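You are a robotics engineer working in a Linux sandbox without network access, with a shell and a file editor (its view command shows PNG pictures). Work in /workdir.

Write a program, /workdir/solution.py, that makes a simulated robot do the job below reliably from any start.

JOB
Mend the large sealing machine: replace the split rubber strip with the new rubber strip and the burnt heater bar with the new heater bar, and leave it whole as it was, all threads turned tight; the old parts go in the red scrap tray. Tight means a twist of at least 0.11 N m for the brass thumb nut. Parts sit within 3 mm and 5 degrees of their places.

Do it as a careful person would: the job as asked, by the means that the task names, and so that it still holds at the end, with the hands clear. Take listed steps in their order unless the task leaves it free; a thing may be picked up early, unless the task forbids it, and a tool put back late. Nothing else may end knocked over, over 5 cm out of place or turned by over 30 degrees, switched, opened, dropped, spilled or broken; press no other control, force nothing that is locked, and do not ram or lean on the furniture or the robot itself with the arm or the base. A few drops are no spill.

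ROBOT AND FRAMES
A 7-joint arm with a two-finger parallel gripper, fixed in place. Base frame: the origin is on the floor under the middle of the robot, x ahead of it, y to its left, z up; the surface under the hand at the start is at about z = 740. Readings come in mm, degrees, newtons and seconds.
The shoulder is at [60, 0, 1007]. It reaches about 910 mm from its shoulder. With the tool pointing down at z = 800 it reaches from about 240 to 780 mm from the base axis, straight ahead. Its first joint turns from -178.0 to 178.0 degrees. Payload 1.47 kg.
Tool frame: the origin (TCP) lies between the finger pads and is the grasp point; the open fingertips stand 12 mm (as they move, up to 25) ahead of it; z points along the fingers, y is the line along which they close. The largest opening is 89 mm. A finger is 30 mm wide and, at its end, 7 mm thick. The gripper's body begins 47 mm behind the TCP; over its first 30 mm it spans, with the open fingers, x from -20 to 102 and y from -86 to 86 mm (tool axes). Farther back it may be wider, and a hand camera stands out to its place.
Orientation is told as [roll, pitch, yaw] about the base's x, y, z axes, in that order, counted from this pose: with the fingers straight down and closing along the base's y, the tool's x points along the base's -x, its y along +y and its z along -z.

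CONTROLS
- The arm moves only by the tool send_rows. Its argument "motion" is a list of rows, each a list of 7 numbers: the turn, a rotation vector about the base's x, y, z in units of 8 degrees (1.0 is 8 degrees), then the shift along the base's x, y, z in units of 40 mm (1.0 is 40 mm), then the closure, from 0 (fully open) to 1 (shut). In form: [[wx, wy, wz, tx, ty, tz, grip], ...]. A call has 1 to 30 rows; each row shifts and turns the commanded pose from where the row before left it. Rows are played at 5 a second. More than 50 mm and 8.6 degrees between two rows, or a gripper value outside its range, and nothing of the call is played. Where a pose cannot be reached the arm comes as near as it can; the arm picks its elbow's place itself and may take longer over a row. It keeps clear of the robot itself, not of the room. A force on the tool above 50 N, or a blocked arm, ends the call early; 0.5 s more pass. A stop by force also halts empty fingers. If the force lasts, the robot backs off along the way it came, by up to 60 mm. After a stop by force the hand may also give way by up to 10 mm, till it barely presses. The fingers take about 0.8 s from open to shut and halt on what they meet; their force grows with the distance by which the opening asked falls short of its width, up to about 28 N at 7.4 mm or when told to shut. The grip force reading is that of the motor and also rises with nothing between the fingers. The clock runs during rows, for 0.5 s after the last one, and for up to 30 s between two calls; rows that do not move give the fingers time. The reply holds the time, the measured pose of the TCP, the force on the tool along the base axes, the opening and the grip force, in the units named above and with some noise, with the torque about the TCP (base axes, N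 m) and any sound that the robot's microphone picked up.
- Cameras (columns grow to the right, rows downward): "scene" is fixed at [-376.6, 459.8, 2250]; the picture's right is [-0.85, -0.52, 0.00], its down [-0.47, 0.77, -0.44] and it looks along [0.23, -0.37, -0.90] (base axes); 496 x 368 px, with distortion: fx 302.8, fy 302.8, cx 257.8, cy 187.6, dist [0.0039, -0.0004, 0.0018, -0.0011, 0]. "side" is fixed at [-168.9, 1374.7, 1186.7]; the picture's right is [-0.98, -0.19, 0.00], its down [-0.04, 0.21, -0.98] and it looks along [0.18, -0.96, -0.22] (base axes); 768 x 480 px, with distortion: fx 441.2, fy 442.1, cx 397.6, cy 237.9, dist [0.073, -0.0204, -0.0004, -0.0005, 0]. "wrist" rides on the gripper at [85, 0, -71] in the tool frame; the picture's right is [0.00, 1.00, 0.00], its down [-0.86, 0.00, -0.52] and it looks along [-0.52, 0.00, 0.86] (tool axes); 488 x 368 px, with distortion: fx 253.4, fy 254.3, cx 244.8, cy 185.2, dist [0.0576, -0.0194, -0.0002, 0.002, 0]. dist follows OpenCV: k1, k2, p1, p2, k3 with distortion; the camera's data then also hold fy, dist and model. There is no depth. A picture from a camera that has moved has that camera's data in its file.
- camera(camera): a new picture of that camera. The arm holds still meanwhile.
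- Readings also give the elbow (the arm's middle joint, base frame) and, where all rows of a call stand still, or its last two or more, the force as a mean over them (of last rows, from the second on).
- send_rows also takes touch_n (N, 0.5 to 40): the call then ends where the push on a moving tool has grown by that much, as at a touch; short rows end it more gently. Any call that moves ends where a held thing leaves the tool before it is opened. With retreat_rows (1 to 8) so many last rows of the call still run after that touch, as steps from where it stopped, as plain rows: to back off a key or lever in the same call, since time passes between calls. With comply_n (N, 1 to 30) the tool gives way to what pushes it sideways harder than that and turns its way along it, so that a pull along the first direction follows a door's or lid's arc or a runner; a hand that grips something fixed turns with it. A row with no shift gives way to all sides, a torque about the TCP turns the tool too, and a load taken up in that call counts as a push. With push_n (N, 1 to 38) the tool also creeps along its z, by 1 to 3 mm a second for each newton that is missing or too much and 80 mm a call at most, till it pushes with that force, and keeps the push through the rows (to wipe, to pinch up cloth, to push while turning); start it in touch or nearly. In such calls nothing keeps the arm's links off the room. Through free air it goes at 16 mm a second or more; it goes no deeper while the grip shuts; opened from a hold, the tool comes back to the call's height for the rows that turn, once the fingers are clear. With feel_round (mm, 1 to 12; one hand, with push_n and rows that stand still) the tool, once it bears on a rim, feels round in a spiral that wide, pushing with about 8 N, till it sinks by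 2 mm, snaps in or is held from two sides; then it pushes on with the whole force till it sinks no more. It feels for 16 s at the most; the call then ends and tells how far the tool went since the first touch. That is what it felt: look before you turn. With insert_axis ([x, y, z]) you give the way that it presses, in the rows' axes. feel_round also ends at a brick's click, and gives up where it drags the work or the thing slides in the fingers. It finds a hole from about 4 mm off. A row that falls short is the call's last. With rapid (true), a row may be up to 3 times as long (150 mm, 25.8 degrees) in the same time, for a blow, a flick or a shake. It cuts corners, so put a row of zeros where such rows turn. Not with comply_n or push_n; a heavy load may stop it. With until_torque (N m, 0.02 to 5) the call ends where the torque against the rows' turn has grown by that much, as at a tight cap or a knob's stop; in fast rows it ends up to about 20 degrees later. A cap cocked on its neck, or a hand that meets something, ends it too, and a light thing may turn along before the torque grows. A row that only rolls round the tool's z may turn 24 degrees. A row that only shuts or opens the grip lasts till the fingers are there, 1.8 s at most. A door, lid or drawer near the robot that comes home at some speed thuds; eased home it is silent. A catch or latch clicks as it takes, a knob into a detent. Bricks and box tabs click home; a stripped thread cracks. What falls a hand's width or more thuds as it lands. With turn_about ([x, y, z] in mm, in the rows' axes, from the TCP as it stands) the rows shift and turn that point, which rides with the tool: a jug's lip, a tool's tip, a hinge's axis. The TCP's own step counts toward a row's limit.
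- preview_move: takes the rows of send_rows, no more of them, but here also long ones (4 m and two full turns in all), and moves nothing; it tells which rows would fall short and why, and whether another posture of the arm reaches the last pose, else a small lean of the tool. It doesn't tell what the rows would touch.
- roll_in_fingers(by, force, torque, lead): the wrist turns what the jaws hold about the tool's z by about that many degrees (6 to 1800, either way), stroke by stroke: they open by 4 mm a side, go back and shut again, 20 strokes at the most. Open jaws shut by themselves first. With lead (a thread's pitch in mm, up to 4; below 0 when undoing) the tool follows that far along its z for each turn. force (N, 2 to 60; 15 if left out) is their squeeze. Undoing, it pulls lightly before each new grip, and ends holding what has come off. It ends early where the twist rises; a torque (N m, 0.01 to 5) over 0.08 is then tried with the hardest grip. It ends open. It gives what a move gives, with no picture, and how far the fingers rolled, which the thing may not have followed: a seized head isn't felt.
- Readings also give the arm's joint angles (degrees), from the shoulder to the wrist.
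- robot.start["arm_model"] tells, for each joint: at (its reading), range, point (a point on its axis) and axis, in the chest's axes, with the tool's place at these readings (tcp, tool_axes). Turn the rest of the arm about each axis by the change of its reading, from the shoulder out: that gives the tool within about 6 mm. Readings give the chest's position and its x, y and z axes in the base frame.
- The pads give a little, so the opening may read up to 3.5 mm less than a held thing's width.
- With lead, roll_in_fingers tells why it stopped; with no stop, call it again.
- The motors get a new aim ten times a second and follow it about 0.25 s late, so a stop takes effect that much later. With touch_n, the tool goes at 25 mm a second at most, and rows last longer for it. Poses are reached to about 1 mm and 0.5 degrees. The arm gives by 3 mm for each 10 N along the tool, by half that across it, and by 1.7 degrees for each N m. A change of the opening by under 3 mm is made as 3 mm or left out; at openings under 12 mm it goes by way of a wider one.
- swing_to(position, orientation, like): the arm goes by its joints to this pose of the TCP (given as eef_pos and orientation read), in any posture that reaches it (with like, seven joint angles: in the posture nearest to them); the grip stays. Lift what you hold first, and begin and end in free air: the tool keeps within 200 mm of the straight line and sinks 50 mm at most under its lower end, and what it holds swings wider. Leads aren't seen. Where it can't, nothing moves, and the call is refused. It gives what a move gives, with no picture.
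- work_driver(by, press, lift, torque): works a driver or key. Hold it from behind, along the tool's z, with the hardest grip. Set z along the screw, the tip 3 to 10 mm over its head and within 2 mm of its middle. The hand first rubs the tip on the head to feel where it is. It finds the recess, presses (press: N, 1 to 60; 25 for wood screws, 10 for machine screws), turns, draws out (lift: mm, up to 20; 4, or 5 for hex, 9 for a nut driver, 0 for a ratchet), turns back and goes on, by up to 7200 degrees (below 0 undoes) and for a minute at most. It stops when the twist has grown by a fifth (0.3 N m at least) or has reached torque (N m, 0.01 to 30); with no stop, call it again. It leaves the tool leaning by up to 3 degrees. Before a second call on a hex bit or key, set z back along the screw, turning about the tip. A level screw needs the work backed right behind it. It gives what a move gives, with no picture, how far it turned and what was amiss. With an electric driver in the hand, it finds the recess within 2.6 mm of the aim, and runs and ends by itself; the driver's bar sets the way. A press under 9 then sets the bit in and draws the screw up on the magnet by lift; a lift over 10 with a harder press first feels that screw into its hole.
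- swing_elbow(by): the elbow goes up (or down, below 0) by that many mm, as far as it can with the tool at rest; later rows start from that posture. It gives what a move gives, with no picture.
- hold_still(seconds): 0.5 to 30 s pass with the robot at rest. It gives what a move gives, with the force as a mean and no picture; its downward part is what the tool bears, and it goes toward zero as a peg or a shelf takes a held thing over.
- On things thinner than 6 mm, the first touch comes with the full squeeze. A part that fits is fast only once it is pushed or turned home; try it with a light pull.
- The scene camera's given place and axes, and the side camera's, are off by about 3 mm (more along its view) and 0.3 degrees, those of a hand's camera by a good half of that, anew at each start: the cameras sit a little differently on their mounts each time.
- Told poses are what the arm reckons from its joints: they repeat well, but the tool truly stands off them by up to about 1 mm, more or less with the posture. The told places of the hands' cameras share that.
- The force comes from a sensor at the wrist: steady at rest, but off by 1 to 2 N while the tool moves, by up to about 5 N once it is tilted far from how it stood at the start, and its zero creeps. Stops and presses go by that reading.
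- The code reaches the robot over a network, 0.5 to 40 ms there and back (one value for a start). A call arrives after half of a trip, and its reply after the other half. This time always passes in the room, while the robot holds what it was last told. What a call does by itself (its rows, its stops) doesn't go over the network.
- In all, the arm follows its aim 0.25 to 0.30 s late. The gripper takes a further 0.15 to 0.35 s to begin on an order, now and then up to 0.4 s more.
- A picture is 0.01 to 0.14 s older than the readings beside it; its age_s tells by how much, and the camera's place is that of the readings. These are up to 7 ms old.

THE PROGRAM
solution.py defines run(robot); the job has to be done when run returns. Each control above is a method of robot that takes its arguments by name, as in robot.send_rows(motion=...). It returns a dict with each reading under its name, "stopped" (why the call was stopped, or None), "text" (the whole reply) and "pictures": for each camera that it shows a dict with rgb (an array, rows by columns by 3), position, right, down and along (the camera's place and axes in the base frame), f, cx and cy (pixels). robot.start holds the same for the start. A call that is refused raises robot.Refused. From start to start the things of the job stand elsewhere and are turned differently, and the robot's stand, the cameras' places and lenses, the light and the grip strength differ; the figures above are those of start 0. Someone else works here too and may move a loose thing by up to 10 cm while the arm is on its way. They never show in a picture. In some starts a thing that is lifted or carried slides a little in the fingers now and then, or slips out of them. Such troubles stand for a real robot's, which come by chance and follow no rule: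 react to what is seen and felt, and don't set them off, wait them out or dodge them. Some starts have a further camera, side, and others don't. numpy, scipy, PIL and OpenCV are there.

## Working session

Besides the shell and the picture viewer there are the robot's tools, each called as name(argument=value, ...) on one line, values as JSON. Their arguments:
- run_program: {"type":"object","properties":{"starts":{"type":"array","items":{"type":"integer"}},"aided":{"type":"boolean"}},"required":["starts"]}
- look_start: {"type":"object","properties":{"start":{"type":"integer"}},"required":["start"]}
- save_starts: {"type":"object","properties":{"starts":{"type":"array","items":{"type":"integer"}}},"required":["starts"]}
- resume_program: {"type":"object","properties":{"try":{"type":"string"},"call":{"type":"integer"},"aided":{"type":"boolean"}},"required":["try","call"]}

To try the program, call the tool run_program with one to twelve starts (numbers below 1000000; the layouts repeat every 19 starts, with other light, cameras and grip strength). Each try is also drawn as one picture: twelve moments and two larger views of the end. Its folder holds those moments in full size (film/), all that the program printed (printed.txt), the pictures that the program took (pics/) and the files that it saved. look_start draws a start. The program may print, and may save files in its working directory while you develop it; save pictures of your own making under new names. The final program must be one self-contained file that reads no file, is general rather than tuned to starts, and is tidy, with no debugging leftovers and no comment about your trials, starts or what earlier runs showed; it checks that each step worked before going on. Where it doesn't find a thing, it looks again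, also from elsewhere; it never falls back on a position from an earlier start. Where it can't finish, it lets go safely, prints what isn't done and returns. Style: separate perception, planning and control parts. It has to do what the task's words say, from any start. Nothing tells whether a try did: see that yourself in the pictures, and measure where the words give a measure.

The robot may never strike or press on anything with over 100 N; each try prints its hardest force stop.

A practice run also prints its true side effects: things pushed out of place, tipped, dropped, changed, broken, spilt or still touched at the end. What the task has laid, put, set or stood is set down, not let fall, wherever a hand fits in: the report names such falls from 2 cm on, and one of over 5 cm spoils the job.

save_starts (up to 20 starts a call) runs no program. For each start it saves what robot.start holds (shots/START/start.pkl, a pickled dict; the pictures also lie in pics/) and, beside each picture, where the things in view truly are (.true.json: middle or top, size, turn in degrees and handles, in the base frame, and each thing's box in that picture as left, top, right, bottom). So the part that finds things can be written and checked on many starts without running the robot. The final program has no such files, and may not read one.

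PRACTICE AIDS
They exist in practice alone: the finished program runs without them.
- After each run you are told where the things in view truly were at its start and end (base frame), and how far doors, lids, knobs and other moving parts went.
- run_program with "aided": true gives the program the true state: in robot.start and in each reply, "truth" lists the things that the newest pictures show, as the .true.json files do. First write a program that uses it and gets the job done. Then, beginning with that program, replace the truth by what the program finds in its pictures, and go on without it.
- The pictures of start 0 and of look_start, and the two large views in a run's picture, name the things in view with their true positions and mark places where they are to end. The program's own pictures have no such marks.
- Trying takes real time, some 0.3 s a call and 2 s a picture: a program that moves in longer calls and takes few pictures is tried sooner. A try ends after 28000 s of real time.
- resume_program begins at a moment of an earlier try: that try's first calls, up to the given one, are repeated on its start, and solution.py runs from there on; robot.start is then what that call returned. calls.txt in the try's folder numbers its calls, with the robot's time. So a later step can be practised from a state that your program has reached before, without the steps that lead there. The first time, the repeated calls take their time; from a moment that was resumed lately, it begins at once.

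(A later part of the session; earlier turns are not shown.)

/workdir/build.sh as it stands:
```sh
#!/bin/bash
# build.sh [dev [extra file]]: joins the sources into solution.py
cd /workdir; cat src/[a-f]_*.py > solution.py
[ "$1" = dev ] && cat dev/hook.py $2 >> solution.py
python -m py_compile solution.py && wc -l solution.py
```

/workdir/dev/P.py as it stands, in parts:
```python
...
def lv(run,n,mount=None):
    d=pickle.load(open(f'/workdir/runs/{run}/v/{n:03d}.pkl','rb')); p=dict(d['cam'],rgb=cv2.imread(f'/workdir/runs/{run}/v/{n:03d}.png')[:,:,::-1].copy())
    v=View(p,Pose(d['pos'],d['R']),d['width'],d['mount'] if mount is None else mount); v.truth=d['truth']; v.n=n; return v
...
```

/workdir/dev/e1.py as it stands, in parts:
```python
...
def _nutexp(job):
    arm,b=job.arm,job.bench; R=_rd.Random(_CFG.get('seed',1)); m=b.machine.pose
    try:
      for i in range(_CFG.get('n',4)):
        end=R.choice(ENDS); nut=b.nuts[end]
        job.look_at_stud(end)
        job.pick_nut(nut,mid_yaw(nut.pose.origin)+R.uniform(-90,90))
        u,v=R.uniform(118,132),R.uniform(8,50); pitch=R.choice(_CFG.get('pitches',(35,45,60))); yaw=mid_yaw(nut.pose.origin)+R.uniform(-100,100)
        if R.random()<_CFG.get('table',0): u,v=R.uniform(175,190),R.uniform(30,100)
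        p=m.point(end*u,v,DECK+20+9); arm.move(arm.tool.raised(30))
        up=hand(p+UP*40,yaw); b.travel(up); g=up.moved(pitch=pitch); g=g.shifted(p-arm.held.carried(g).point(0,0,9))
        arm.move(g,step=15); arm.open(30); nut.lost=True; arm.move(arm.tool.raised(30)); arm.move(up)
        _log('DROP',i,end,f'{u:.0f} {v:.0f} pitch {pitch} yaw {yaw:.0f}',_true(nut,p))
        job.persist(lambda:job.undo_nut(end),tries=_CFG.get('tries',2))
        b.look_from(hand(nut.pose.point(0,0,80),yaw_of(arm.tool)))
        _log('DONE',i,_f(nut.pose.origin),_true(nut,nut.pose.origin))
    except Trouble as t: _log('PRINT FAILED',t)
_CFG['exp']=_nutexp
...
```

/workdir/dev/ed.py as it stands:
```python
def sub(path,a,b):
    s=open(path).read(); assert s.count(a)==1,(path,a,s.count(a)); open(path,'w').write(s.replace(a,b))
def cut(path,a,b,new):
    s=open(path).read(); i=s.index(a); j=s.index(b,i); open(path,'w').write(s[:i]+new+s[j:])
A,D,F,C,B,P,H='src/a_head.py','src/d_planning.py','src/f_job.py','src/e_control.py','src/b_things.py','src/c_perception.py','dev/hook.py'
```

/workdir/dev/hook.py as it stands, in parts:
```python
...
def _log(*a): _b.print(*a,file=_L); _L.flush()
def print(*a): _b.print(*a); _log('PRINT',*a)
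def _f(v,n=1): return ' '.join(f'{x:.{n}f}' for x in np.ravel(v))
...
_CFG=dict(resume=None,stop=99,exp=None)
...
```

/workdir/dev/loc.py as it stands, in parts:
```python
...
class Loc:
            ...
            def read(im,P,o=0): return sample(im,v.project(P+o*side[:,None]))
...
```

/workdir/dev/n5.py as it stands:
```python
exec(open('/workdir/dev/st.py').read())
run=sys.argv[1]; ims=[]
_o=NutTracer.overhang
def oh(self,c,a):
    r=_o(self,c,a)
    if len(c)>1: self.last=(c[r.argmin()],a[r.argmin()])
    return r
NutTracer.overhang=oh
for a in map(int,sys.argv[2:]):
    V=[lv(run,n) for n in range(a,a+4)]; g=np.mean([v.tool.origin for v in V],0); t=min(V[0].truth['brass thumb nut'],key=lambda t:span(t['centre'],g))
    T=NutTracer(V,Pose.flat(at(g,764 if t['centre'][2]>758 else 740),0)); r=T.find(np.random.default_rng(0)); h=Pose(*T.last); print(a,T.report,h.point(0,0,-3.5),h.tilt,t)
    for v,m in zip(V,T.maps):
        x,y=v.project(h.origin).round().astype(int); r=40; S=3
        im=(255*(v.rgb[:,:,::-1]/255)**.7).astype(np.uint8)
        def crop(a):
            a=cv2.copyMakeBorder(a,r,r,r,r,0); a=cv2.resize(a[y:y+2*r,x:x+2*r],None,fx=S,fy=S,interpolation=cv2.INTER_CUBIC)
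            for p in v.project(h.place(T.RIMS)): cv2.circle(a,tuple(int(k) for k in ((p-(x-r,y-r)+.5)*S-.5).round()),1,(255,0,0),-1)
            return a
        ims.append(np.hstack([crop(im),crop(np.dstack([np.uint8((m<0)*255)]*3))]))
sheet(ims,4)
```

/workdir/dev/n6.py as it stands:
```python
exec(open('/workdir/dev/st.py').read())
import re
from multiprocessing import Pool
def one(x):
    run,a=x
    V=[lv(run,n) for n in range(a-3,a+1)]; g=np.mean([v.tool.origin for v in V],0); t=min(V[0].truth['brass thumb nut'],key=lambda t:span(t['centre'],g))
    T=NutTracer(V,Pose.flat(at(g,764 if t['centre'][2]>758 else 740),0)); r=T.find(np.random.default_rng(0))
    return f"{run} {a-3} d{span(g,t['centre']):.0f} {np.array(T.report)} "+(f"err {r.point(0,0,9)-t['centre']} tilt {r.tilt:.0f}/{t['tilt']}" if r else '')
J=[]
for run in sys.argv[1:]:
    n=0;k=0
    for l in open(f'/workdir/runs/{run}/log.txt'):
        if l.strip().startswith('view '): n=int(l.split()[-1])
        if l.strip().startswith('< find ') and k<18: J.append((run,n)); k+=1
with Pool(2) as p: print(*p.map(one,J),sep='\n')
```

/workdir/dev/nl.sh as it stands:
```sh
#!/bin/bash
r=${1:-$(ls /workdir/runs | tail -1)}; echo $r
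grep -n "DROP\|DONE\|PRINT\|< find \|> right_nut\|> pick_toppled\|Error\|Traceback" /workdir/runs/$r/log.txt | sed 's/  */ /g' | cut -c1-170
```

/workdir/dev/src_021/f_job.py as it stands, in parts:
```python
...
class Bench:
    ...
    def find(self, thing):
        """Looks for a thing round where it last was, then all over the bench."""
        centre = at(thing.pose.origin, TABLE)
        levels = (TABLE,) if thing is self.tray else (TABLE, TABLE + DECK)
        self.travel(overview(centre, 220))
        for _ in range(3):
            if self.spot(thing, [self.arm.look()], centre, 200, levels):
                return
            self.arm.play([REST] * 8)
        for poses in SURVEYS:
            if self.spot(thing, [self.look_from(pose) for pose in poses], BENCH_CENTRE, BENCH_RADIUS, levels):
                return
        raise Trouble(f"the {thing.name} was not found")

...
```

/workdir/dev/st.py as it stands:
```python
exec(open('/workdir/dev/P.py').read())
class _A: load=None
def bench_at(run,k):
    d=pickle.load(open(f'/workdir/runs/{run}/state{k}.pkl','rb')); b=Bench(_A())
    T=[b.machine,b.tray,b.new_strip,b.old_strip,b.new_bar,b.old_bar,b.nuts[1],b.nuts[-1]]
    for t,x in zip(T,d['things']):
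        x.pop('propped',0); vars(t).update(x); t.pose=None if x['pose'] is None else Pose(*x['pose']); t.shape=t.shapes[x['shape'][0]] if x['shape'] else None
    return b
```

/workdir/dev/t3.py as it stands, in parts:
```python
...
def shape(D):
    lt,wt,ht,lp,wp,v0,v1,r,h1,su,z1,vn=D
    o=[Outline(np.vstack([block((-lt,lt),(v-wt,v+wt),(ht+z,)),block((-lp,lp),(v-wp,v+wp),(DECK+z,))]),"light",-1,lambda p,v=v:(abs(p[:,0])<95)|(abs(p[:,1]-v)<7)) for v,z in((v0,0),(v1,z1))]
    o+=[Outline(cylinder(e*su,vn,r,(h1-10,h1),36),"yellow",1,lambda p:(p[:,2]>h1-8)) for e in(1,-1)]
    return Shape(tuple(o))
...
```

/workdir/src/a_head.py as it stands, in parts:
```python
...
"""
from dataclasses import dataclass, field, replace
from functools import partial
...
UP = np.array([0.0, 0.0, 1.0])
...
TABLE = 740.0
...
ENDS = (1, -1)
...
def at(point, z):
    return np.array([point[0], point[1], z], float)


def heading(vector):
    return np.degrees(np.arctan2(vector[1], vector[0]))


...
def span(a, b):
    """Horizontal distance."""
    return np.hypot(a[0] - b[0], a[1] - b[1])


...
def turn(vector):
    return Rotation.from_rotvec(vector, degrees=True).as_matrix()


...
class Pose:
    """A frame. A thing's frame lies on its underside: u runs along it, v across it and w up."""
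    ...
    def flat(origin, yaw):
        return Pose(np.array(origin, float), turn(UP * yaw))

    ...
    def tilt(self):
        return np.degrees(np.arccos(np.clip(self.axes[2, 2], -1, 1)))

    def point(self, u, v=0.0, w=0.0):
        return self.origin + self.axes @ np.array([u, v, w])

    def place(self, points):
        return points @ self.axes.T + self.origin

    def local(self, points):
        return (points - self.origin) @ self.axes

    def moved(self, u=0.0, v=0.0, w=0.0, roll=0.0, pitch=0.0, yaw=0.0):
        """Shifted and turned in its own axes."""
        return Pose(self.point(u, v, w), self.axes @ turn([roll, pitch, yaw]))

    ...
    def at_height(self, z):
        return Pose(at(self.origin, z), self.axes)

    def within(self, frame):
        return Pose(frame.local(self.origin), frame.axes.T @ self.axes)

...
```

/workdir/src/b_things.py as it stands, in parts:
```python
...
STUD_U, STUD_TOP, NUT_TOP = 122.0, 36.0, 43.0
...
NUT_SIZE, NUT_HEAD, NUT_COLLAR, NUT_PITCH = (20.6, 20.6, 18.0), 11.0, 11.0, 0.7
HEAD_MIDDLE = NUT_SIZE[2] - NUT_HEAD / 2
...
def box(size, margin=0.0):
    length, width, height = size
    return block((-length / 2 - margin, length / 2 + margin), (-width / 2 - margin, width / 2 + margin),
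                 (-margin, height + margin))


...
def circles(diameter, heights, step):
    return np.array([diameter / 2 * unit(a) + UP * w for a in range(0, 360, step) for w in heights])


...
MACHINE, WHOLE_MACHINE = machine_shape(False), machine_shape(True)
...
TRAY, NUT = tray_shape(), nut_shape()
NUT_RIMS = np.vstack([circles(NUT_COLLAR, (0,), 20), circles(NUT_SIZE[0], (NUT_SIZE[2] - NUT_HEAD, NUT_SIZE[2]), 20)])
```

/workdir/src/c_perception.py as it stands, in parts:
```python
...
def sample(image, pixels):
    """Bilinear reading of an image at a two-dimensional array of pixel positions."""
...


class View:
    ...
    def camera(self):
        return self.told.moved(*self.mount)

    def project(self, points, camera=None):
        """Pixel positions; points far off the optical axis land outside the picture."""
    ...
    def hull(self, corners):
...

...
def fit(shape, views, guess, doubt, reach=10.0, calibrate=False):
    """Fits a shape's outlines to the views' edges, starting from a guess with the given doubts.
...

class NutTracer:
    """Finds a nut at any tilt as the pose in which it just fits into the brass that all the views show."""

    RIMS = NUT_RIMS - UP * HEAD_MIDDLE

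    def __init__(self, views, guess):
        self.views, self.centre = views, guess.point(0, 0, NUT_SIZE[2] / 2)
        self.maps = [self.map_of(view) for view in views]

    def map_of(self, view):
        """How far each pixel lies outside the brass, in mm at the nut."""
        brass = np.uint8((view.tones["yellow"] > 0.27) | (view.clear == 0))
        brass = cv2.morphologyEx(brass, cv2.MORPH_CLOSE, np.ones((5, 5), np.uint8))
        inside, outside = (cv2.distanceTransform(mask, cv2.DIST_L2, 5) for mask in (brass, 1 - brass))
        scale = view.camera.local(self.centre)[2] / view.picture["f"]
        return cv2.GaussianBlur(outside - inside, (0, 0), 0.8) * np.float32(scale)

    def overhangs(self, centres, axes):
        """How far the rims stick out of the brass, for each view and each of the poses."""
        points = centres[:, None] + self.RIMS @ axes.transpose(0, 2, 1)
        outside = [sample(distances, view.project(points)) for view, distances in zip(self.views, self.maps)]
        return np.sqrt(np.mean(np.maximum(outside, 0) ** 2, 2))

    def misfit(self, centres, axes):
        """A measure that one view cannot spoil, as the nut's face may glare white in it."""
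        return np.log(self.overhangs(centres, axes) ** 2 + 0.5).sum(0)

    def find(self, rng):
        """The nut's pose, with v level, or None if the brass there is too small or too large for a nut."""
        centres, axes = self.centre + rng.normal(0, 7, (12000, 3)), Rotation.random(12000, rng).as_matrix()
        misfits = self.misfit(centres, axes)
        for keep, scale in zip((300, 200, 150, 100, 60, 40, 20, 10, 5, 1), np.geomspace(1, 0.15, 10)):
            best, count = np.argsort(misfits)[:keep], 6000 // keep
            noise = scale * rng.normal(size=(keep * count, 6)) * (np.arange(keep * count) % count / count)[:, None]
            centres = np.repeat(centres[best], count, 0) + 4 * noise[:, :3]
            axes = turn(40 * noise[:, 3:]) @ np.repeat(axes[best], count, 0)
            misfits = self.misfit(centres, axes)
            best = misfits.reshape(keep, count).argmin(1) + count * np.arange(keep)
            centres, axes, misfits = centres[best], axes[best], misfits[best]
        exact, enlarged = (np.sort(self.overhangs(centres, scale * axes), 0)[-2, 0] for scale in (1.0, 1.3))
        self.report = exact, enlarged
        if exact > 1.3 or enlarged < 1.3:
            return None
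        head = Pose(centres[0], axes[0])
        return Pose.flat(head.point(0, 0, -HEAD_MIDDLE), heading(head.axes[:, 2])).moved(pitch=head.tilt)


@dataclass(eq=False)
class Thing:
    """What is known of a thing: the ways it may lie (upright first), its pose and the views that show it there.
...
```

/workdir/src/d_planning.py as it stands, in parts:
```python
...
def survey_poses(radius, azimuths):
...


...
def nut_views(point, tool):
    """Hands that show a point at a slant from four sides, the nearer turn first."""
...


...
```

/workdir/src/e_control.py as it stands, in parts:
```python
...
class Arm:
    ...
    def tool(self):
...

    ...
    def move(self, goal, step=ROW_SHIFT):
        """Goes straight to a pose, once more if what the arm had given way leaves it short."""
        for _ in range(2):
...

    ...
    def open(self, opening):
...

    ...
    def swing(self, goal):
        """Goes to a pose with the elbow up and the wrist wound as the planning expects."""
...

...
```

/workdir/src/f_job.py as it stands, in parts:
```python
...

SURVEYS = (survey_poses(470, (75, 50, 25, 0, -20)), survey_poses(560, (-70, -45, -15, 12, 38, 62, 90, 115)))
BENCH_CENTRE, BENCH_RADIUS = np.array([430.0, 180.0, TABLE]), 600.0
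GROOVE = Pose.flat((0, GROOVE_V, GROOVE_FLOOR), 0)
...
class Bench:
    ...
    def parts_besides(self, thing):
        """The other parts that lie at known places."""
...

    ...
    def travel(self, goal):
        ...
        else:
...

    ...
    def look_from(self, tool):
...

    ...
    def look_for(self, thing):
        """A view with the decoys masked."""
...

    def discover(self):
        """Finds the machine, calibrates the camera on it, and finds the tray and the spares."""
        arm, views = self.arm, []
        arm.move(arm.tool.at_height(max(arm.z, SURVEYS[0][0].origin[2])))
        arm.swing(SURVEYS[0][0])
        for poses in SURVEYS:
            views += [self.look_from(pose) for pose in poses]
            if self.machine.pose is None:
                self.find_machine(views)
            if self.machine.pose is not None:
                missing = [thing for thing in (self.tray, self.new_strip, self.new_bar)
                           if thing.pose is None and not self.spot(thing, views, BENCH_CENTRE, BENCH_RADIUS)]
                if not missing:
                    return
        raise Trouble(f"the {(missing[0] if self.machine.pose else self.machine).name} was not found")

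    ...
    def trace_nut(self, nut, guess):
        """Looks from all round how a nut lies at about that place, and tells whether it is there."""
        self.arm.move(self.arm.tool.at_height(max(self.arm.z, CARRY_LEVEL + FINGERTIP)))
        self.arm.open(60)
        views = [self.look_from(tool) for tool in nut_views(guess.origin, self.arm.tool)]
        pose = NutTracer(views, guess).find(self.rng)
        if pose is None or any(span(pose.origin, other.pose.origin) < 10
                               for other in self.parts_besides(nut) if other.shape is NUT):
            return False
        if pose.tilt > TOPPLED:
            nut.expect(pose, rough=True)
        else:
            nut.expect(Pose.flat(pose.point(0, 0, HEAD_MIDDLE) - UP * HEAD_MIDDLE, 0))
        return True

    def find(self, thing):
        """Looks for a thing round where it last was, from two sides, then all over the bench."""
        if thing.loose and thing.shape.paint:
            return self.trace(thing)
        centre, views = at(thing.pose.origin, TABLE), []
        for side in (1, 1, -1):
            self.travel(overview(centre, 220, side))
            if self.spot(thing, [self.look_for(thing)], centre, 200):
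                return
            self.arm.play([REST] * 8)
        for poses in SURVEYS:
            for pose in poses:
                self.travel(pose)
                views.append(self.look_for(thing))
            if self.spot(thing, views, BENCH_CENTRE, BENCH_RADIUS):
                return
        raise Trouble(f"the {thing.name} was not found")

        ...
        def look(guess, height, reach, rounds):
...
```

```bash
cd /workdir; sed -i 's/_o=NutTracer.overhang/_o=NutTracer.misfit/; s/NutTracer.overhang=oh/NutTracer.misfit=oh/' dev/n5.py; python dev/n5.py 048_start118 58 78 91; cat > dev/n7.py <<'E'
exec(open('/workdir/dev/st.py').read())
b=bench_at('036_start118',9)
for a in (15,28,41,58,78,91):
    V=[lv('048_start118',n) for n in range(a,a+4)]
    f=fit(MACHINE,V,b.machine.pose,(3,3,3,0,0,.5),reach=6.); print(a,V[0].mount,f.pose.within(b.machine.pose).origin,f.along,f.across, V[0].told.within(V[0].tool).origin)
E
python dev/n7.py; grep -n "swing" runs/048_start118/log.txt | head
```

```text
58 (np.float32(0.5873805), np.float32(3.182421)) [558.46 157.91 773.85] 3.430777547256309 {'name': 'brass thumb nut', 'centre': [558.0, 157.0, 773.0], 'size': [21.0, 21.0, 19.0], 'yaw': -13.0, 'tilt': 0, 'foot_top_z': [764.0, 783.0]}
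78 (np.float32(0.5515919), np.float32(3.11245)) [557.41 157.22 770.27] 2.795516389059257 {'name': 'brass thumb nut', 'centre': [558.0, 157.0, 773.0], 'size': [21.0, 21.0, 19.0], 'yaw': -13.0, 'tilt': 0, 'foot_top_z': [764.0, 783.0]}
91 (np.float32(0.5545848), np.float32(3.1091955)) [557.25 157.28 770.17] 2.3665542909238457 {'name': 'brass thumb nut', 'centre': [558.0, 157.0, 773.0], 'size': [21.0, 21.0, 19.0], 'yaw': -13.0, 'tilt': 0, 'foot_top_z': [764.0, 783.0]}
15 [ 0.44 -0.66  0.67 -0.18  0.11 -0.01] [ 0.66  0.2  -0.39] 0.8740458015267175 0.6338028169014085 [ 85.25  -0.32 -71.35]
28 [ 0.44 -0.66  0.67 -0.18  0.11 -0.01] [-0.22  0.31  0.38] 0.8599221789883269 1.0 [ 85.42  -0.15 -71.2 ]
41 [ 0.44 -0.66  0.67 -0.18  0.11 -0.01] [-0.94 -0.26  0.35] 0.8659003831417624 1.0 [ 85.37   0.04 -71.15]
58 [ 0.44 -0.66  0.67 -0.18  0.11 -0.01] [-0.51  0.01  0.49] 0.8754863813229572 1.0 [ 85.6   -0.07 -71.2 ]
78 [ 0.44 -0.66  0.67 -0.18  0.11 -0.01] [ 0.05 -1.22 -2.97] 0.8518518518518519 0.9864864864864865 [ 85.32  -0.31 -71.  ]
91 [ 0.44 -0.66  0.67 -0.18  0.11 -0.01] [-0.01 -1.18 -2.89] 0.8651685393258427 1.0 [ 85.18  -0.43 -71.3 ]
```

```bash
cd /workdir; sed -n '405,407p;626,628p' runs/048_start118/calls.txt | cut -c1-300; awk '/view 69$/,/view 78$/' runs/048_start118/log.txt | sed 's/  */ /g' | cut -c1-150
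```

```text
405 753.6 s send_rows
406 759.0 s send_rows
407 759.9 s send_rows
626 1184.1 s send_rows
627 1185.1 s send_rows
628 1185.1 s camera
 view 69
 > find
 < find 2.73 4.69 none TRUE 558 157 773 y-13 t0 764 783
 . #598 30r d[-66.8 -322.2 124.9] t1136 p 325.8 -167.5 940.6 o 0.0 0.0 -160.1 F 0.5 0.1 0.2 T -0.02 0.07 0.00 w 59.9 q7 -33 
 . #599 13r d[-74.2 -358.0 138.4] t1139 p 251.8 -525.5 1078.5 o 0.0 0.0 -160.2 F 0.5 0.1 0.1 T 0.00 0.08 0.01 w 59.9 q7 -73 
 . #600 2r d[0.0 0.0 0.0] t1140 p 251.8 -525.4 1078.4 o 0.0 0.0 -160.2 F 0.6 0.2 0.1 T -0.02 0.09 0.00 w 59.9 q7 -73 
 view 70
 . #602 12r d[204.2 129.4 1.6] t1144 p 456.2 -396.5 1080.5 o -0.3 0.0 -135.0 F 0.5 0.1 0.0 T 0.00 0.09 0.01 w 59.9 q7 -72 
 . #603 2r d[0.0 0.0 0.0] t1145 p 456.2 -396.5 1080.6 o -0.3 -0.1 -135.0 F 0.5 0.0 0.0 T 0.01 0.08 0.01 w 59.9 q7 -72 
 view 71
 . #605 22r d[144.7 251.6 -0.6] t1150 p 601.0 -145.2 1080.0 o 0.2 0.0 -104.9 F 0.5 0.2 0.2 T -0.01 0.09 0.01 w 59.9 q7 -72 
 . #606 2r d[0.0 0.0 0.0] t1151 p 601.0 -145.2 1080.0 o 0.2 0.0 -104.9 F 0.7 0.1 0.1 T -0.01 0.11 0.01 w 59.9 q7 -72 
 view 72
 . #608 12r d[6.8 261.6 0.0] t1154 p 607.9 116.7 1079.3 o -0.1 0.1 -77.8 F 0.6 0.2 0.3 T -0.03 0.09 0.01 w 59.9 q7 -70 
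 . #609 2r d[0.0 0.0 0.0] t1155 p 607.9 116.7 1079.3 o 0.0 0.1 -77.8 F 0.7 0.0 0.2 T -0.01 0.11 0.01 w 59.9 q7 -70 
 view 73
 . #611 12r d[-106.6 228.1 0.7] t1158 p 501.5 344.6 1080.5 o -0.1 0.0 -52.4 F 0.5 0.2 0.2 T -0.02 0.08 0.01 w 59.9 q7 -69 
 . #612 2r d[0.0 0.0 0.0] t1158 p 501.4 344.6 1080.4 o -0.1 0.0 -52.4 F 0.5 0.3 0.2 T -0.04 0.09 0.01 w 59.9 q7 -69 
 view 74
 . #614 11r d[-178.5 149.9 -0.4] t1160 p 411.5 419.9 1080.1 o 0.3 -0.1 -40.0 F 0.4 0.1 0.2 T -0.01 0.08 0.02 w 59.9 q7 -65 {'out of reach, approached 
 . #615 2r d[0.0 0.0 0.0] t1162 p 411.8 419.7 1080.2 o 0.3 -0.1 -40.0 F 0.3 0.1 0.4 T -0.02 0.07 0.02 w 59.9 q7 -65 
 view 75
 . #617 23r d[-351.8 140.3 -0.2] t1164 p 413.3 418.0 1081.1 o 0.4 0.3 -16.4 F 0.4 0.2 0.0 T -0.03 0.06 0.00 w 59.9 q7 -90 {'out of reach, approached a
 . #618 2r d[0.0 0.0 0.0] t1165 p 413.3 418.0 1081.2 o 0.4 0.3 -16.5 F 0.4 0.3 0.0 T -0.03 0.07 0.01 w 59.9 q7 -90 
 view 76
 . #620 29r d[-590.0 89.5 -1.2] t1171 p -71.8 492.9 1079.9 o 0.1 -0.2 25.3 F 0.4 0.2 0.2 T -0.03 0.07 0.02 w 59.9 q7 -106 {'out of reach, approached a
 . #621 2r d[0.0 0.0 0.0] t1173 p -72.7 492.5 1079.7 o 0.1 -0.2 25.3 F 0.5 0.1 0.2 T -0.01 0.08 0.02 w 59.9 q7 -106 
 view 77
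 . #623 2r d[0.0 0.0 0.0] t1175 p -72.5 492.5 1079.7 o 0.1 -0.2 25.3 F 0.6 0.1 0.1 T 0.00 0.09 0.02 w 59.9 q7 -106 
 . #624 2r d[0.0 0.0 0.0] t1176 p -72.6 492.5 1079.7 o 0.1 -0.2 25.3 F 0.4 0.1 0.2 T -0.02 0.08 0.02 w 59.9 q7 -106 
 . #625 30r d[606.4 -323.0 -262.7] t1183 p 533.6 169.2 817.8 o -0.3 0.3 -27.4 F 0.7 -0.1 0.1 T 0.00 0.11 0.01 w 59.9 q7 -110 
 . #626 3r d[0.0 0.0 0.0] t1184 p 532.9 169.4 817.7 o -0.3 0.2 -27.4 F 0.6 0.1 0.0 T -0.02 0.10 0.02 w 59.9 q7 -110 
 . #627 2r d[0.0 0.0 0.0] t1185 p 532.9 169.4 817.7 o -0.3 0.2 -27.4 F 0.6 0.1 0.1 T -0.02 0.10 0.02 w 59.9 q7 -110 
 view 78
```

```bash
cd /workdir; python - <<'E'
exec(open('dev/ed.py').read())
sub(P,'if exact > 1.3 or enlarged < 1.3:','if exact > 1.3 or enlarged < 2.2:')
sub(F,'''SURVEYS = (survey_poses(470, (75, 50, 25, 0, -20)), survey_poses(560, (-70, -45, -15, 12, 38, 62, 90, 115)))
''','''NEAR_ROUND = survey_poses(470, (75, 50, 25, 0, -20))
FAR_ROUND = survey_poses(560, (-70, -45, -15, 12, 38, 62, 90, 115))
''')
sub(F,'''    def discover(self):
        """Finds the machine, calibrates the camera on it, and finds the tray and the spares."""
        arm, views = self.arm, []
        arm.move(arm.tool.at_height(max(arm.z, SURVEYS[0][0].origin[2])))
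        arm.swing(SURVEYS[0][0])
        for poses in SURVEYS:
            views += [self.look_from(pose) for pose in poses]
''','''    def surveys(self, look):
        """Yields views of the whole bench: those of a near round, then those of a far round as well."""
        views = []
        for pose in NEAR_ROUND:
            self.travel(pose)
            views.append(look())
        yield views
        self.travel(FAR_ROUND[0])
        for pose in FAR_ROUND:
            self.arm.swing(pose)
            views.append(look())
        self.arm.swing(NEAR_ROUND[0])
        yield views

    def discover(self):
        """Finds the machine, calibrates the camera on it, and finds the tray and the spares."""
        arm = self.arm
        arm.move(arm.tool.at_height(max(arm.z, NEAR_ROUND[0].origin[2])))
        arm.swing(NEAR_ROUND[0])
        for views in self.surveys(arm.look):
''')
sub(F,'''        centre, views = at(thing.pose.origin, TABLE), []
''','''        centre = at(thing.pose.origin, TABLE)
''')
sub(F,'''        for poses in SURVEYS:
            for pose in poses:
                self.travel(pose)
                views.append(self.look_for(thing))
            if self.spot''','''        for views in self.surveys(partial(self.look_for, thing)):
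            if self.spot''')
sub('dev/nutexp.py','''    except Trouble as t:''','''      if _CFG.get('survey'):
        for views in b.surveys(arm.look): pass
        for end in ENDS:
            V=[b.look_from(t) for t in nut_views(m.point(end*STUD_U),arm.tool)]
            _log('PRINT after survey',_f(fit(MACHINE,V,m,(3,3,3,0,0,.5),reach=6.).pose.within(m).origin))
    except Trouble as t:''')
E
cp dev/nutexp.py dev/e1.py; echo "_CFG.update(resume=('036_start118',9),n=4,seed=2,cap=1000,survey=1,pitches=(45,60,65))" >> dev/e1.py; ./build.sh dev dev/e1.py
```

```text
2130 solution.py
```

resume_program(try="036_start118", call=312, aided=true)

```text
start 118: the program ran to its end; ended at 986 s after 235 calls; force stops 0; side effects: none; picture: runs/049_start118/film.png
truly, at the start (base frame, mm): large vacuum sealer middle [433.0, 287.0, 758.0], turned -93.0 degrees; new heater bar middle [650.0, 238.0, 746.0], turned -84.0 degrees; brass thumb nut middle [410.0, 410.0, 773.0], turned -93.0 degrees; brass thumb nut middle [399.0, 166.0, 773.0], turned -93.0 degrees; foam ring middle [447.0, 286.0, 768.0], turned -93.0 degrees; foam ring middle [523.0, 283.0, 768.0], turned -93.0 degrees; new rubber strip middle [696.0, 205.0, 747.0], turned -88.0 degrees; split rubber strip middle [564.0, 281.0, 767.0], turned -93.0 degrees; burnt heater bar middle [405.0, 288.0, 767.0], turned -93.0 degrees; scrap top [536.0, -91.0, 744.0], turned -80.0 degrees; large sealer lid middle [536.0, 282.0, 752.0], turned to 180.0 degrees (shut 0.0, open 180.0); red scrap tray middle [536.0, -91.0, 751.0], turned -80.0 degrees; leaflet middle [827.0, 91.0, 873.0], turned -91.0 degrees; white card box lid flap middle [513.0, 469.0, 741.0], turned to 0.0 degrees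 (shut 90.0, open 0.0)
truly, at the end (base frame, mm): large vacuum sealer middle [432.0, 287.0, 758.0], turned -93.0 degrees; new heater bar middle [404.0, 289.0, 767.0], turned -93.0 degrees; brass thumb nut middle [452.0, 410.0, 773.0], turned 155.0 degrees; brass thumb nut middle [413.0, 164.0, 774.0], turned -103.0 degrees; foam ring middle [446.0, 286.0, 768.0], turned -93.0 degrees; foam ring middle [522.0, 283.0, 768.0], turned -93.0 degrees; new rubber strip middle [564.0, 280.0, 767.0], turned -93.0 degrees; split rubber strip middle [529.0, -65.0, 751.0], turned -170.0 degrees; burnt heater bar middle [535.0, -93.0, 750.0], turned -170.0 degrees; scrap top [536.0, -90.0, 744.0], turned -80.0 degrees
truly, parts that move: large sealer lid turns from 0 (shut) to 180 (open) degrees: 180 at the start, 180 to 180 on the way, 180 at the end; white card box lid flap turns from 90 (shut) to 0 (open) degrees: 0 at the start, 0 to 0 on the way, 0 at the end; white card box right lid wing turns from 90 (shut) to 0 (open) degrees: 0 at the start, 0 to 0 on the way, 0 at the end; white card box lid turns from 90 (shut) to 0 (open) degrees: 0 at the start, 0 to 0 on the way, 0 at the end; white card box left lid wing turns from 90 (shut) to 0 (open) degrees: 0 at the start, 0 to 0 on the way, 0 at the end; white card box right back ear turns from 90 (shut) to 0 (open) degrees: 0 at the start, 0 to 0 on the way, 0 at the end; speaker volume knob turns from 0 (shut) to 270 (open) degrees: 0 at the start, 0 to 0 on the way, 0 at the end; white card box back wall turns from 90 (shut) to 0 (open) degrees: -0 at the start, -0 to -0 on the way, -0 at the end
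Gave up, as it found no way there; nothing moved. Not done: experiment.
```

```bash
cd /workdir; dev/nl.sh | head -50
```

```text
049_start118
40:DROP 0 1 123 15 pitch 65 yaw -86 TRUE 413 164 774 y-103 t58 758 789
62: < find 0.29 1.69 none TRUE 413 164 774 y-103 t58 758 789
78: < find 0.41 1.76 none TRUE 413 164 774 y-103 t58 758 789
94: < find 2.39 3.48 none TRUE 413 164 774 y-103 t58 758 789
115: < find 0.27 1.64 none TRUE 413 164 774 y-103 t58 758 789
131: < find 25.77 25.07 none TRUE 413 164 774 y-103 t58 758 789
147: < find 25.20 24.43 none TRUE 413 164 774 y-103 t58 758 789
167: < find 0.34 1.76 none TRUE 413 164 774 y-103 t58 758 789
183: < find 0.99 1.88 none TRUE 452 410 773 y155 t0 764 783
199: < find 2.26 4.37 none TRUE 452 410 773 y155 t0 764 783
232: < find 0.28 1.68 none TRUE 413 164 774 y-103 t58 758 789
248: < find 3.15 5.45 none TRUE 452 410 773 y155 t0 764 783
272:PRINT Gave up, as it found no way there; nothing moved. Not done: experiment.
```

```bash
cd /workdir; python dev/n5.py 049_start118 5 9; sed -n 250,272p runs/049_start118/log.txt | sed 's/  */ /g' | cut -c1-170
```

```text
5 (np.float32(0.2894583), np.float32(1.6896214)) [409.05 165.76 769.64] 126.17607909393608 {'name': 'brass thumb nut', 'centre': [413.0, 164.0, 774.0], 'size': [21.0, 21.0, 19.0], 'yaw': -103.0, 'tilt': 58, 'foot_top_z': [758.0, 789.0]}
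9 (np.float32(0.41273686), np.float32(1.7742178)) [408.74 164.72 769.39] 128.52906631535956 {'name': 'brass thumb nut', 'centre': [413.0, 164.0, 774.0], 'size': [21.0, 21.0, 19.0], 'yaw': -103.0, 'tilt': 58, 'foot_top_z': [758.0, 789.0]}
 . #523 24r d[-184.3 -776.1 251.0] t962 p 251.5 -526.8 1080.7 o 0.2 0.0 -160.0 F 0.4 0.2 0.2 T -0.03 0.06 0.00 w 59.9 q7 -95 
 . #524 swing t964 p 251.4 -526.6 1080.3 o -0.3 -0.1 -160.0 F 0.8 0.2 0.1 T -0.03 0.12 0.00 w 59.9 q7 -90 
 . #525 2r d[0.0 0.0 0.0] t965 p 251.7 -526.5 1080.4 o -0.3 -0.1 -160.0 F 0.3 0.3 0.2 T -0.05 0.06 0.01 w 59.9 q7 -90 
 view 56
 . #527 swing t966 p 456.0 -395.6 1079.8 o 0.0 -0.1 -135.1 F 0.3 0.0 0.6 T -0.01 0.05 0.00 w 59.9 q7 -90 
 . #528 2r d[0.0 0.0 0.0] t967 p 455.5 -395.6 1079.8 o 0.0 0.0 -135.0 F 0.2 0.1 0.6 T 0.00 0.03 0.01 w 59.9 q7 -90 
 view 57
 . #530 swing t969 p 599.8 -146.1 1079.9 o 0.2 0.0 -105.3 F 0.3 0.1 0.3 T -0.01 0.05 0.01 w 59.9 q7 -89 
 . #531 2r d[0.0 0.0 0.0] t971 p 600.4 -144.6 1079.9 o 0.2 0.0 -105.2 F 0.2 0.1 0.4 T -0.01 0.04 0.01 w 59.9 q7 -89 
 view 58
 . #533 swing t972 p 607.9 118.4 1080.6 o 0.0 -0.3 -78.0 F 0.3 0.7 0.7 T -0.07 0.07 0.02 w 59.9 q7 -89 
 . #534 2r d[0.0 0.0 0.0] t973 p 607.8 116.8 1080.4 o -0.1 0.0 -78.1 F 0.4 0.2 0.4 T -0.04 0.07 0.01 w 59.9 q7 -90 
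 view 59
 . #536 swing t975 p 500.2 345.8 1079.8 o -0.1 0.1 -51.8 F 0.2 0.3 0.3 T -0.04 0.03 0.01 w 59.9 q7 -90 
 . #537 2r d[0.0 0.0 0.0] t976 p 501.7 344.8 1080.2 o -0.1 0.2 -52.0 F 0.5 0.1 0.3 T -0.01 0.08 0.01 w 59.9 q7 -90 
 view 60
 . #539 swing t978 p 324.3 494.1 1079.4 o -0.2 0.0 -28.1 F 0.5 0.2 0.4 T -0.02 0.08 0.01 w 59.9 q7 -90 
 . #540 2r d[0.0 0.0 0.0] t979 p 322.8 494.6 1079.4 o -0.2 0.0 -28.0 F 0.4 0.3 0.3 T -0.03 0.06 0.01 w 59.9 q7 -89 
 view 61
 . #542 swing t981 p 59.0 560.1 1080.5 o 0.0 -0.3 0.0 F 0.3 0.2 0.4 T -0.03 0.08 0.00 w 59.9 q7 -89 
 . #543 2r d[0.0 0.0 0.0] t982 p 59.4 559.9 1079.7 o 0.0 -0.1 -0.2 F 0.3 0.2 0.3 T -0.03 0.05 0.01 w 59.9 q7 -89 
 view 62
PRINT Gave up, as it found no way there; nothing moved. Not done: experiment.
```

View /workdir/dev/a.png

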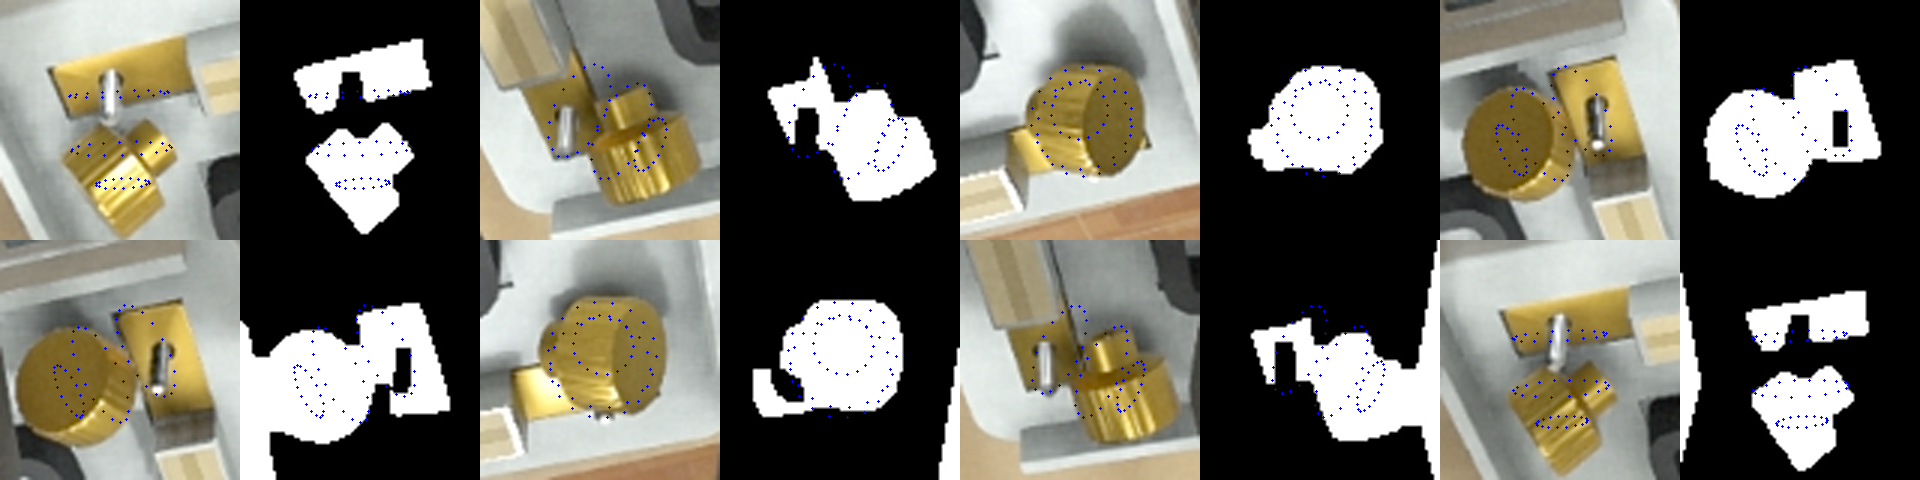

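```bash
cd /workdir; python - <<'E'
exec(open('dev/ed.py').read())
cut(P,'class NutTracer:','@dataclass(eq=False)\nclass Thing','''class NutTracer:
    """Finds a nut at any tilt. In each view it lies within the brass and covers the blot of it nearest to the guess.

    The decoys are other solids with brass on them.
    """

    RIMS = NUT_RIMS - UP * HEAD_MIDDLE
    DIRECTIONS = circles(2.0, (0,), 20)[:, :2].T

    def __init__(self, views, guess, decoys):
        self.centre = guess.point(0, 0, NUT_SIZE[2] / 2)
        self.readings = [self.read(view, decoys) for view in views]

    def read(self, view, decoys):
        """The view, its mm per pixel, each pixel's distance from the brass, and the blot's reach in each direction."""
        scale, square = view.camera.local(self.centre)[2] / view.picture["f"], np.ones((5, 5), np.uint8)
        brass = cv2.morphologyEx(np.uint8(view.tones["yellow"] > 0.27), cv2.MORPH_CLOSE, square) & view.clear
        distances = cv2.GaussianBlur(cv2.distanceTransform(view.clear - brass, cv2.DIST_L2, 5), (0, 0), 0.8)
        for corners in decoys:
            cv2.fillConvexPoly(brass, view.hull(corners), 0)
        blots, _ = cv2.findContours(cv2.morphologyEx(brass, cv2.MORPH_OPEN, square), cv2.RETR_EXTERNAL,
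                                    cv2.CHAIN_APPROX_NONE)
        blot = min((blot[:, 0] for blot in blots if cv2.contourArea(blot) * scale ** 2 > 40),
                   key=lambda blot: np.linalg.norm(blot.mean(0) - view.project(self.centre)), default=None)
        return view, scale, distances, 1e6 if blot is None else (blot @ self.DIRECTIONS).max(0)

    def misses(self, centres, axes):
        """How far the rims stick out of the brass, and the blot out of the rims, for each view and each pose."""
        points, misses = centres[:, None] + self.RIMS @ axes.transpose(0, 2, 1), []
        for view, scale, distances, reaches in self.readings:
            pixels = view.project(points)
            uncovered = np.maximum(reaches - (pixels @ self.DIRECTIONS).max(1), 0)
            misses.append(scale * np.sqrt((sample(distances, pixels) ** 2).mean(1) + (uncovered ** 2).mean(1)))
        return np.array(misses)

    def misfit(self, centres, axes):
        """A measure that one view cannot spoil, as the nut's face may glare white in it."""
        return np.log(self.misses(centres, axes) ** 2 + 0.5).sum(0)

    def find(self, rng):
        """The nut's pose, with v level, or None if there is no nut."""
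        centres, axes = self.centre + rng.normal(0, 7, (12000, 3)), Rotation.random(12000, rng).as_matrix()
        misfits = self.misfit(centres, axes)
        for keep, scale in zip((300, 200, 150, 100, 60, 40, 20, 10, 5, 1), np.geomspace(1, 0.15, 10)):
            best, count = np.argsort(misfits)[:keep], 6000 // keep
            noise = scale * rng.normal(size=(keep * count, 6)) * (np.arange(keep * count) % count / count)[:, None]
            centres = np.repeat(centres[best], count, 0) + 4 * noise[:, :3]
            axes = turn(40 * noise[:, 3:]) @ np.repeat(axes[best], count, 0)
            misfits = self.misfit(centres, axes)
            best = misfits.reshape(keep, count).argmin(1) + count * np.arange(keep)
            centres, axes, misfits = centres[best], axes[best], misfits[best]
        self.report = np.sort(self.misses(centres, axes)[:, 0])
        if np.sort(self.misses(centres, axes)[:, 0])[-2] > 1.4:
            return None
        head = Pose(centres[0], axes[0])
        return Pose.flat(head.point(0, 0, -HEAD_MIDDLE), heading(head.axes[:, 2])).moved(pitch=head.tilt)


''')
sub(F,'''        pose = NutTracer(views, guess).find(self.rng)
        if pose is None or any(span(pose.origin, other.pose.origin) < 10
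                               for other in self.parts_besides(nut) if other.shape is NUT):
            return False
''','''        decoys = [part.pose.place(box(part.shape.size, margin=1)) for part in self.parts_besides(nut)
                  if part.shape is NUT or part.shape.tab_paint]
        pose = NutTracer(views, guess, decoys).find(self.rng)
        if pose is None:
            return False
''')
sub(F,'(-70, -45, -15, 12, 38, 62, 90, 115)','(-70, -45, -15, 12, 38, 62, 90, 105)')
sub(F,'''        for pose in FAR_ROUND:
            self.arm.swing(pose)
            views.append(look())
        self.arm.swing(NEAR_ROUND[0])
''','''        for pose in (*FAR_ROUND, NEAR_ROUND[0]):
            with suppress(self.arm.robot.Refused):
                self.arm.swing(pose)
                views.append(look())
''')
sub(A,'from dataclasses','from contextlib import suppress\nfrom dataclasses')
for f in ('dev/n5.py','dev/n6.py'):
    s=open(f).read().replace("else 740),0));","else 740),0),DEC);").replace("exec(open('/workdir/dev/st.py').read())\n","exec(open('/workdir/dev/st.py').read())\nb=bench_at('036_start118',9); DEC=[p.pose.place(box(p.shape.size,1)) for p in b.parts_besides(b.nuts[1]) if p.shape is NUT or p.shape.tab_paint]\n").replace("zip(V,T.maps)","zip(V,[r[2]-0.5 for r in T.readings])").replace('k<18','k<12'); open(f,'w').write(s)
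E
time python dev/n6.py 049_start118 048_start118 047_start118
```

```text
049_start118 5 d3 [0.51 0.53 0.69 0.9 ] err [ 0.08  1.04 -0.24] tilt 59/58
049_start118 9 d25 [0.45 0.59 0.74 0.88] err [ 0.33  0.8  -0.04] tilt 58/58
049_start118 13 d183 [     0.8      71.4      94.75 611330.2 ] 
049_start118 18 d4 [0.49 0.53 0.72 0.88] err [-0.06  1.13 -0.31] tilt 59/58
049_start118 22 d177 [    35.31 610236.78 612998.91 614493.59] 
049_start118 26 d204 [609502.6  611104.48 612532.7  612930.33] 
049_start118 31 d4 [0.53 0.53 0.77 0.93] err [ 0.17  1.05 -0.28] tilt 59/58
049_start118 35 d96 [ 0.72 31.32 42.23 47.23] 
049_start118 39 d72 [ 1.34 17.39 39.68 49.49] 
049_start118 48 d5 [0.52 0.52 0.71 0.84] err [-0.    0.86 -0.31] tilt 59/58
049_start118 52 d49 [ 0.15 31.45 32.54 37.95] 
048_start118 5 d11 [0.42 0.55 0.6  0.67] err [-0.22  0.74 -0.69] tilt 57/58
048_start118 10 d1 [0.61 0.62 0.85 1.06] err [0.71 0.24 0.08] tilt 60/58
048_start118 15 d1 [0.56 0.6  0.66 2.66] err [0.7  0.13 0.78] tilt 3/0
048_start118 19 d154 [    13.22     67.89     87.72 612108.53] 
048_start118 23 d184 [611406.16 611781.81 612332.12 615095.47] 
048_start118 28 d1 [0.54 0.61 0.67 2.58] err [0.7  0.71 0.99] tilt 4/0
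048_start118 32 d154 [    13.34     67.55     87.37 610697.56] 
048_start118 36 d183 [    21.33     35.75 611881.32 613367.95] 
048_start118 41 d3 [0.52 0.65 0.68 2.75] err [0.2  1.46 0.67] tilt 4/0
048_start118 45 d154 [     0.36     78.37     98.81 609421.64] 
048_start118 49 d141 [    34.98 609748.78 610384.95 612098.77] 
048_start118 58 d1 [0.5  0.59 0.64 2.68] err [0.42 0.9  0.95] tilt 3/0
047_start118 5 d11 [0.51 0.6  0.69 0.76] err [ 0.76  1.26 -0.37] tilt 57/55
047_start118 9 d188 [     0.52     65.2      66.1  610539.03] 
047_start118 13 d171 [    40.61     57.38 610053.63 614992.6 ] 
047_start118 18 d11 [0.49 0.6  0.68 0.74] err [ 0.41  0.58 -0.97] tilt 56/55
047_start118 22 d187 [609142.59 611978.   612140.94 613944.47] 
047_start118 26 d208 [607613.38 611557.18 612667.31 612700.34] 
047_start118 31 d8 [0.56 0.62 0.66 0.7 ] err [ 0.28 -0.16 -2.17] tilt 57/55
047_start118 35 d102 [ 0.72 24.8  28.26 55.47] 
047_start118 44 d6 [0.5  0.61 0.67 0.73] err [ 0.16 -0.28 -2.06] tilt 56/55
047_start118 48 d49 [ 0.29  1.92 48.42 53.3 ] 
047_start118 60 d8 [0.44 0.63 0.64 0.75] err [-0.08 -0.14 -2.46] tilt 55/55
047_start118 64 d45 [ 0.72 11.27 50.68 54.28] 
real	0m58.683s
user	1m24.287s
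sys	0m19.365s
```

```bash
cd /workdir; sed -i 's/\[:, 0\])\[-2\] > 1.4:/[:, 0])[-2] > 2.0:/' src/c_perception.py; cp dev/nutexp.py dev/e1.py; echo "_CFG.update(resume=('036_start118',9),n=5,seed=2,cap=1100,survey=1,pitches=(45,60,65))" >> dev/e1.py; ./build.sh dev dev/e1.py
```

```text
2143 solution.py
```

resume_program(try="036_start118", call=312, aided=true)

```text
start 118: the program ran to its end; ended at 703 s after 72 calls; force stops 0; side effects: none; picture: runs/050_start118/film.png
truly, at the start (base frame, mm): large vacuum sealer middle [433.0, 287.0, 758.0], turned -93.0 degrees; new heater bar middle [650.0, 238.0, 746.0], turned -84.0 degrees; brass thumb nut middle [410.0, 410.0, 773.0], turned -93.0 degrees; brass thumb nut middle [399.0, 166.0, 773.0], turned -93.0 degrees; foam ring middle [447.0, 286.0, 768.0], turned -93.0 degrees; foam ring middle [523.0, 283.0, 768.0], turned -93.0 degrees; new rubber strip middle [696.0, 205.0, 747.0], turned -88.0 degrees; split rubber strip middle [564.0, 281.0, 767.0], turned -93.0 degrees; burnt heater bar middle [405.0, 288.0, 767.0], turned -93.0 degrees; scrap top [536.0, -91.0, 744.0], turned -80.0 degrees; large sealer lid middle [536.0, 282.0, 752.0], turned to 180.0 degrees (shut 0.0, open 180.0); red scrap tray middle [536.0, -91.0, 751.0], turned -80.0 degrees; leaflet middle [827.0, 91.0, 873.0], turned -91.0 degrees; white card box lid flap middle [513.0, 469.0, 741.0], turned to 0.0 degrees (shut 90.0, open 0.0)
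truly, at the end (base frame, mm): large vacuum sealer middle [432.0, 287.0, 758.0], turned -93.0 degrees; new heater bar middle [404.0, 289.0, 767.0], turned -93.0 degrees; brass thumb nut middle [452.0, 410.0, 773.0], turned 155.0 degrees; brass thumb nut middle [414.0, 164.0, 774.0], turned -104.0 degrees; foam ring middle [446.0, 286.0, 768.0], turned -93.0 degrees; foam ring middle [522.0, 283.0, 768.0], turned -93.0 degrees; new rubber strip middle [564.0, 280.0, 767.0], turned -93.0 degrees; split rubber strip middle [529.0, -65.0, 751.0], turned -170.0 degrees; burnt heater bar middle [535.0, -93.0, 750.0], turned -170.0 degrees; scrap top [536.0, -90.0, 744.0], turned -80.0 degrees; large sealer lid middle [536.0, 282.0, 752.0], turned to 180.0 degrees (shut 0.0, open 180.0); red scrap tray middle [536.0, -90.0, 751.0], turned -80.0 degrees; white card box lid flap middle [513.0, 469.0, 741.0], turned to 0.0 degrees (shut 90.0, open 0.0); leaflet middle [827.0, 91.0, 873.0], turned -91.0 degrees
truly, parts that move: large sealer lid turns from 0 (shut) to 180 (open) degrees: 180 at the start, 180 to 180 on the way, 180 at the end; white card box lid flap turns from 90 (shut) to 0 (open) degrees: 0 at the start, 0 to 0 on the way, 0 at the end; white card box right lid wing turns from 90 (shut) to 0 (open) degrees: 0 at the start, 0 to 0 on the way, 0 at the end; white card box lid turns from 90 (shut) to 0 (open) degrees: 0 at the start, 0 to 0 on the way, 0 at the end; white card box left lid wing turns from 90 (shut) to 0 (open) degrees: 0 at the start, 0 to 0 on the way, 0 at the end; white card box right back ear turns from 90 (shut) to 0 (open) degrees: 0 at the start, 0 to 0 on the way, 0 at the end
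Trouble: the fingers met something beside the nut.
Trouble: the fingers met something beside the nut.
```

```bash
cd /workdir; dev/nl.sh | head -60
```

```text
050_start118
39:DROP 0 1 123 15 pitch 65 yaw -86 TRUE 414 164 774 y-104 t58 758 789
61: < find 0.51 0.56 0.75 0.86 mid 414.4 164.8 773.7 tilt 59 head -84 TRUE 414 164 774 y-104 t58 758 789
62: > pick_toppled_nut thumb nut
68:PRINT Trouble: the fingers met something beside the nut.
91: < find 0.51 0.55 0.65 0.92 mid 414.4 164.8 773.9 tilt 59 head -84 TRUE 414 164 774 y-104 t58 758 789
92: > pick_toppled_nut thumb nut
98:PRINT Trouble: the fingers met something beside the nut.
99:PRINT FAILED the fingers met something beside the nut
```

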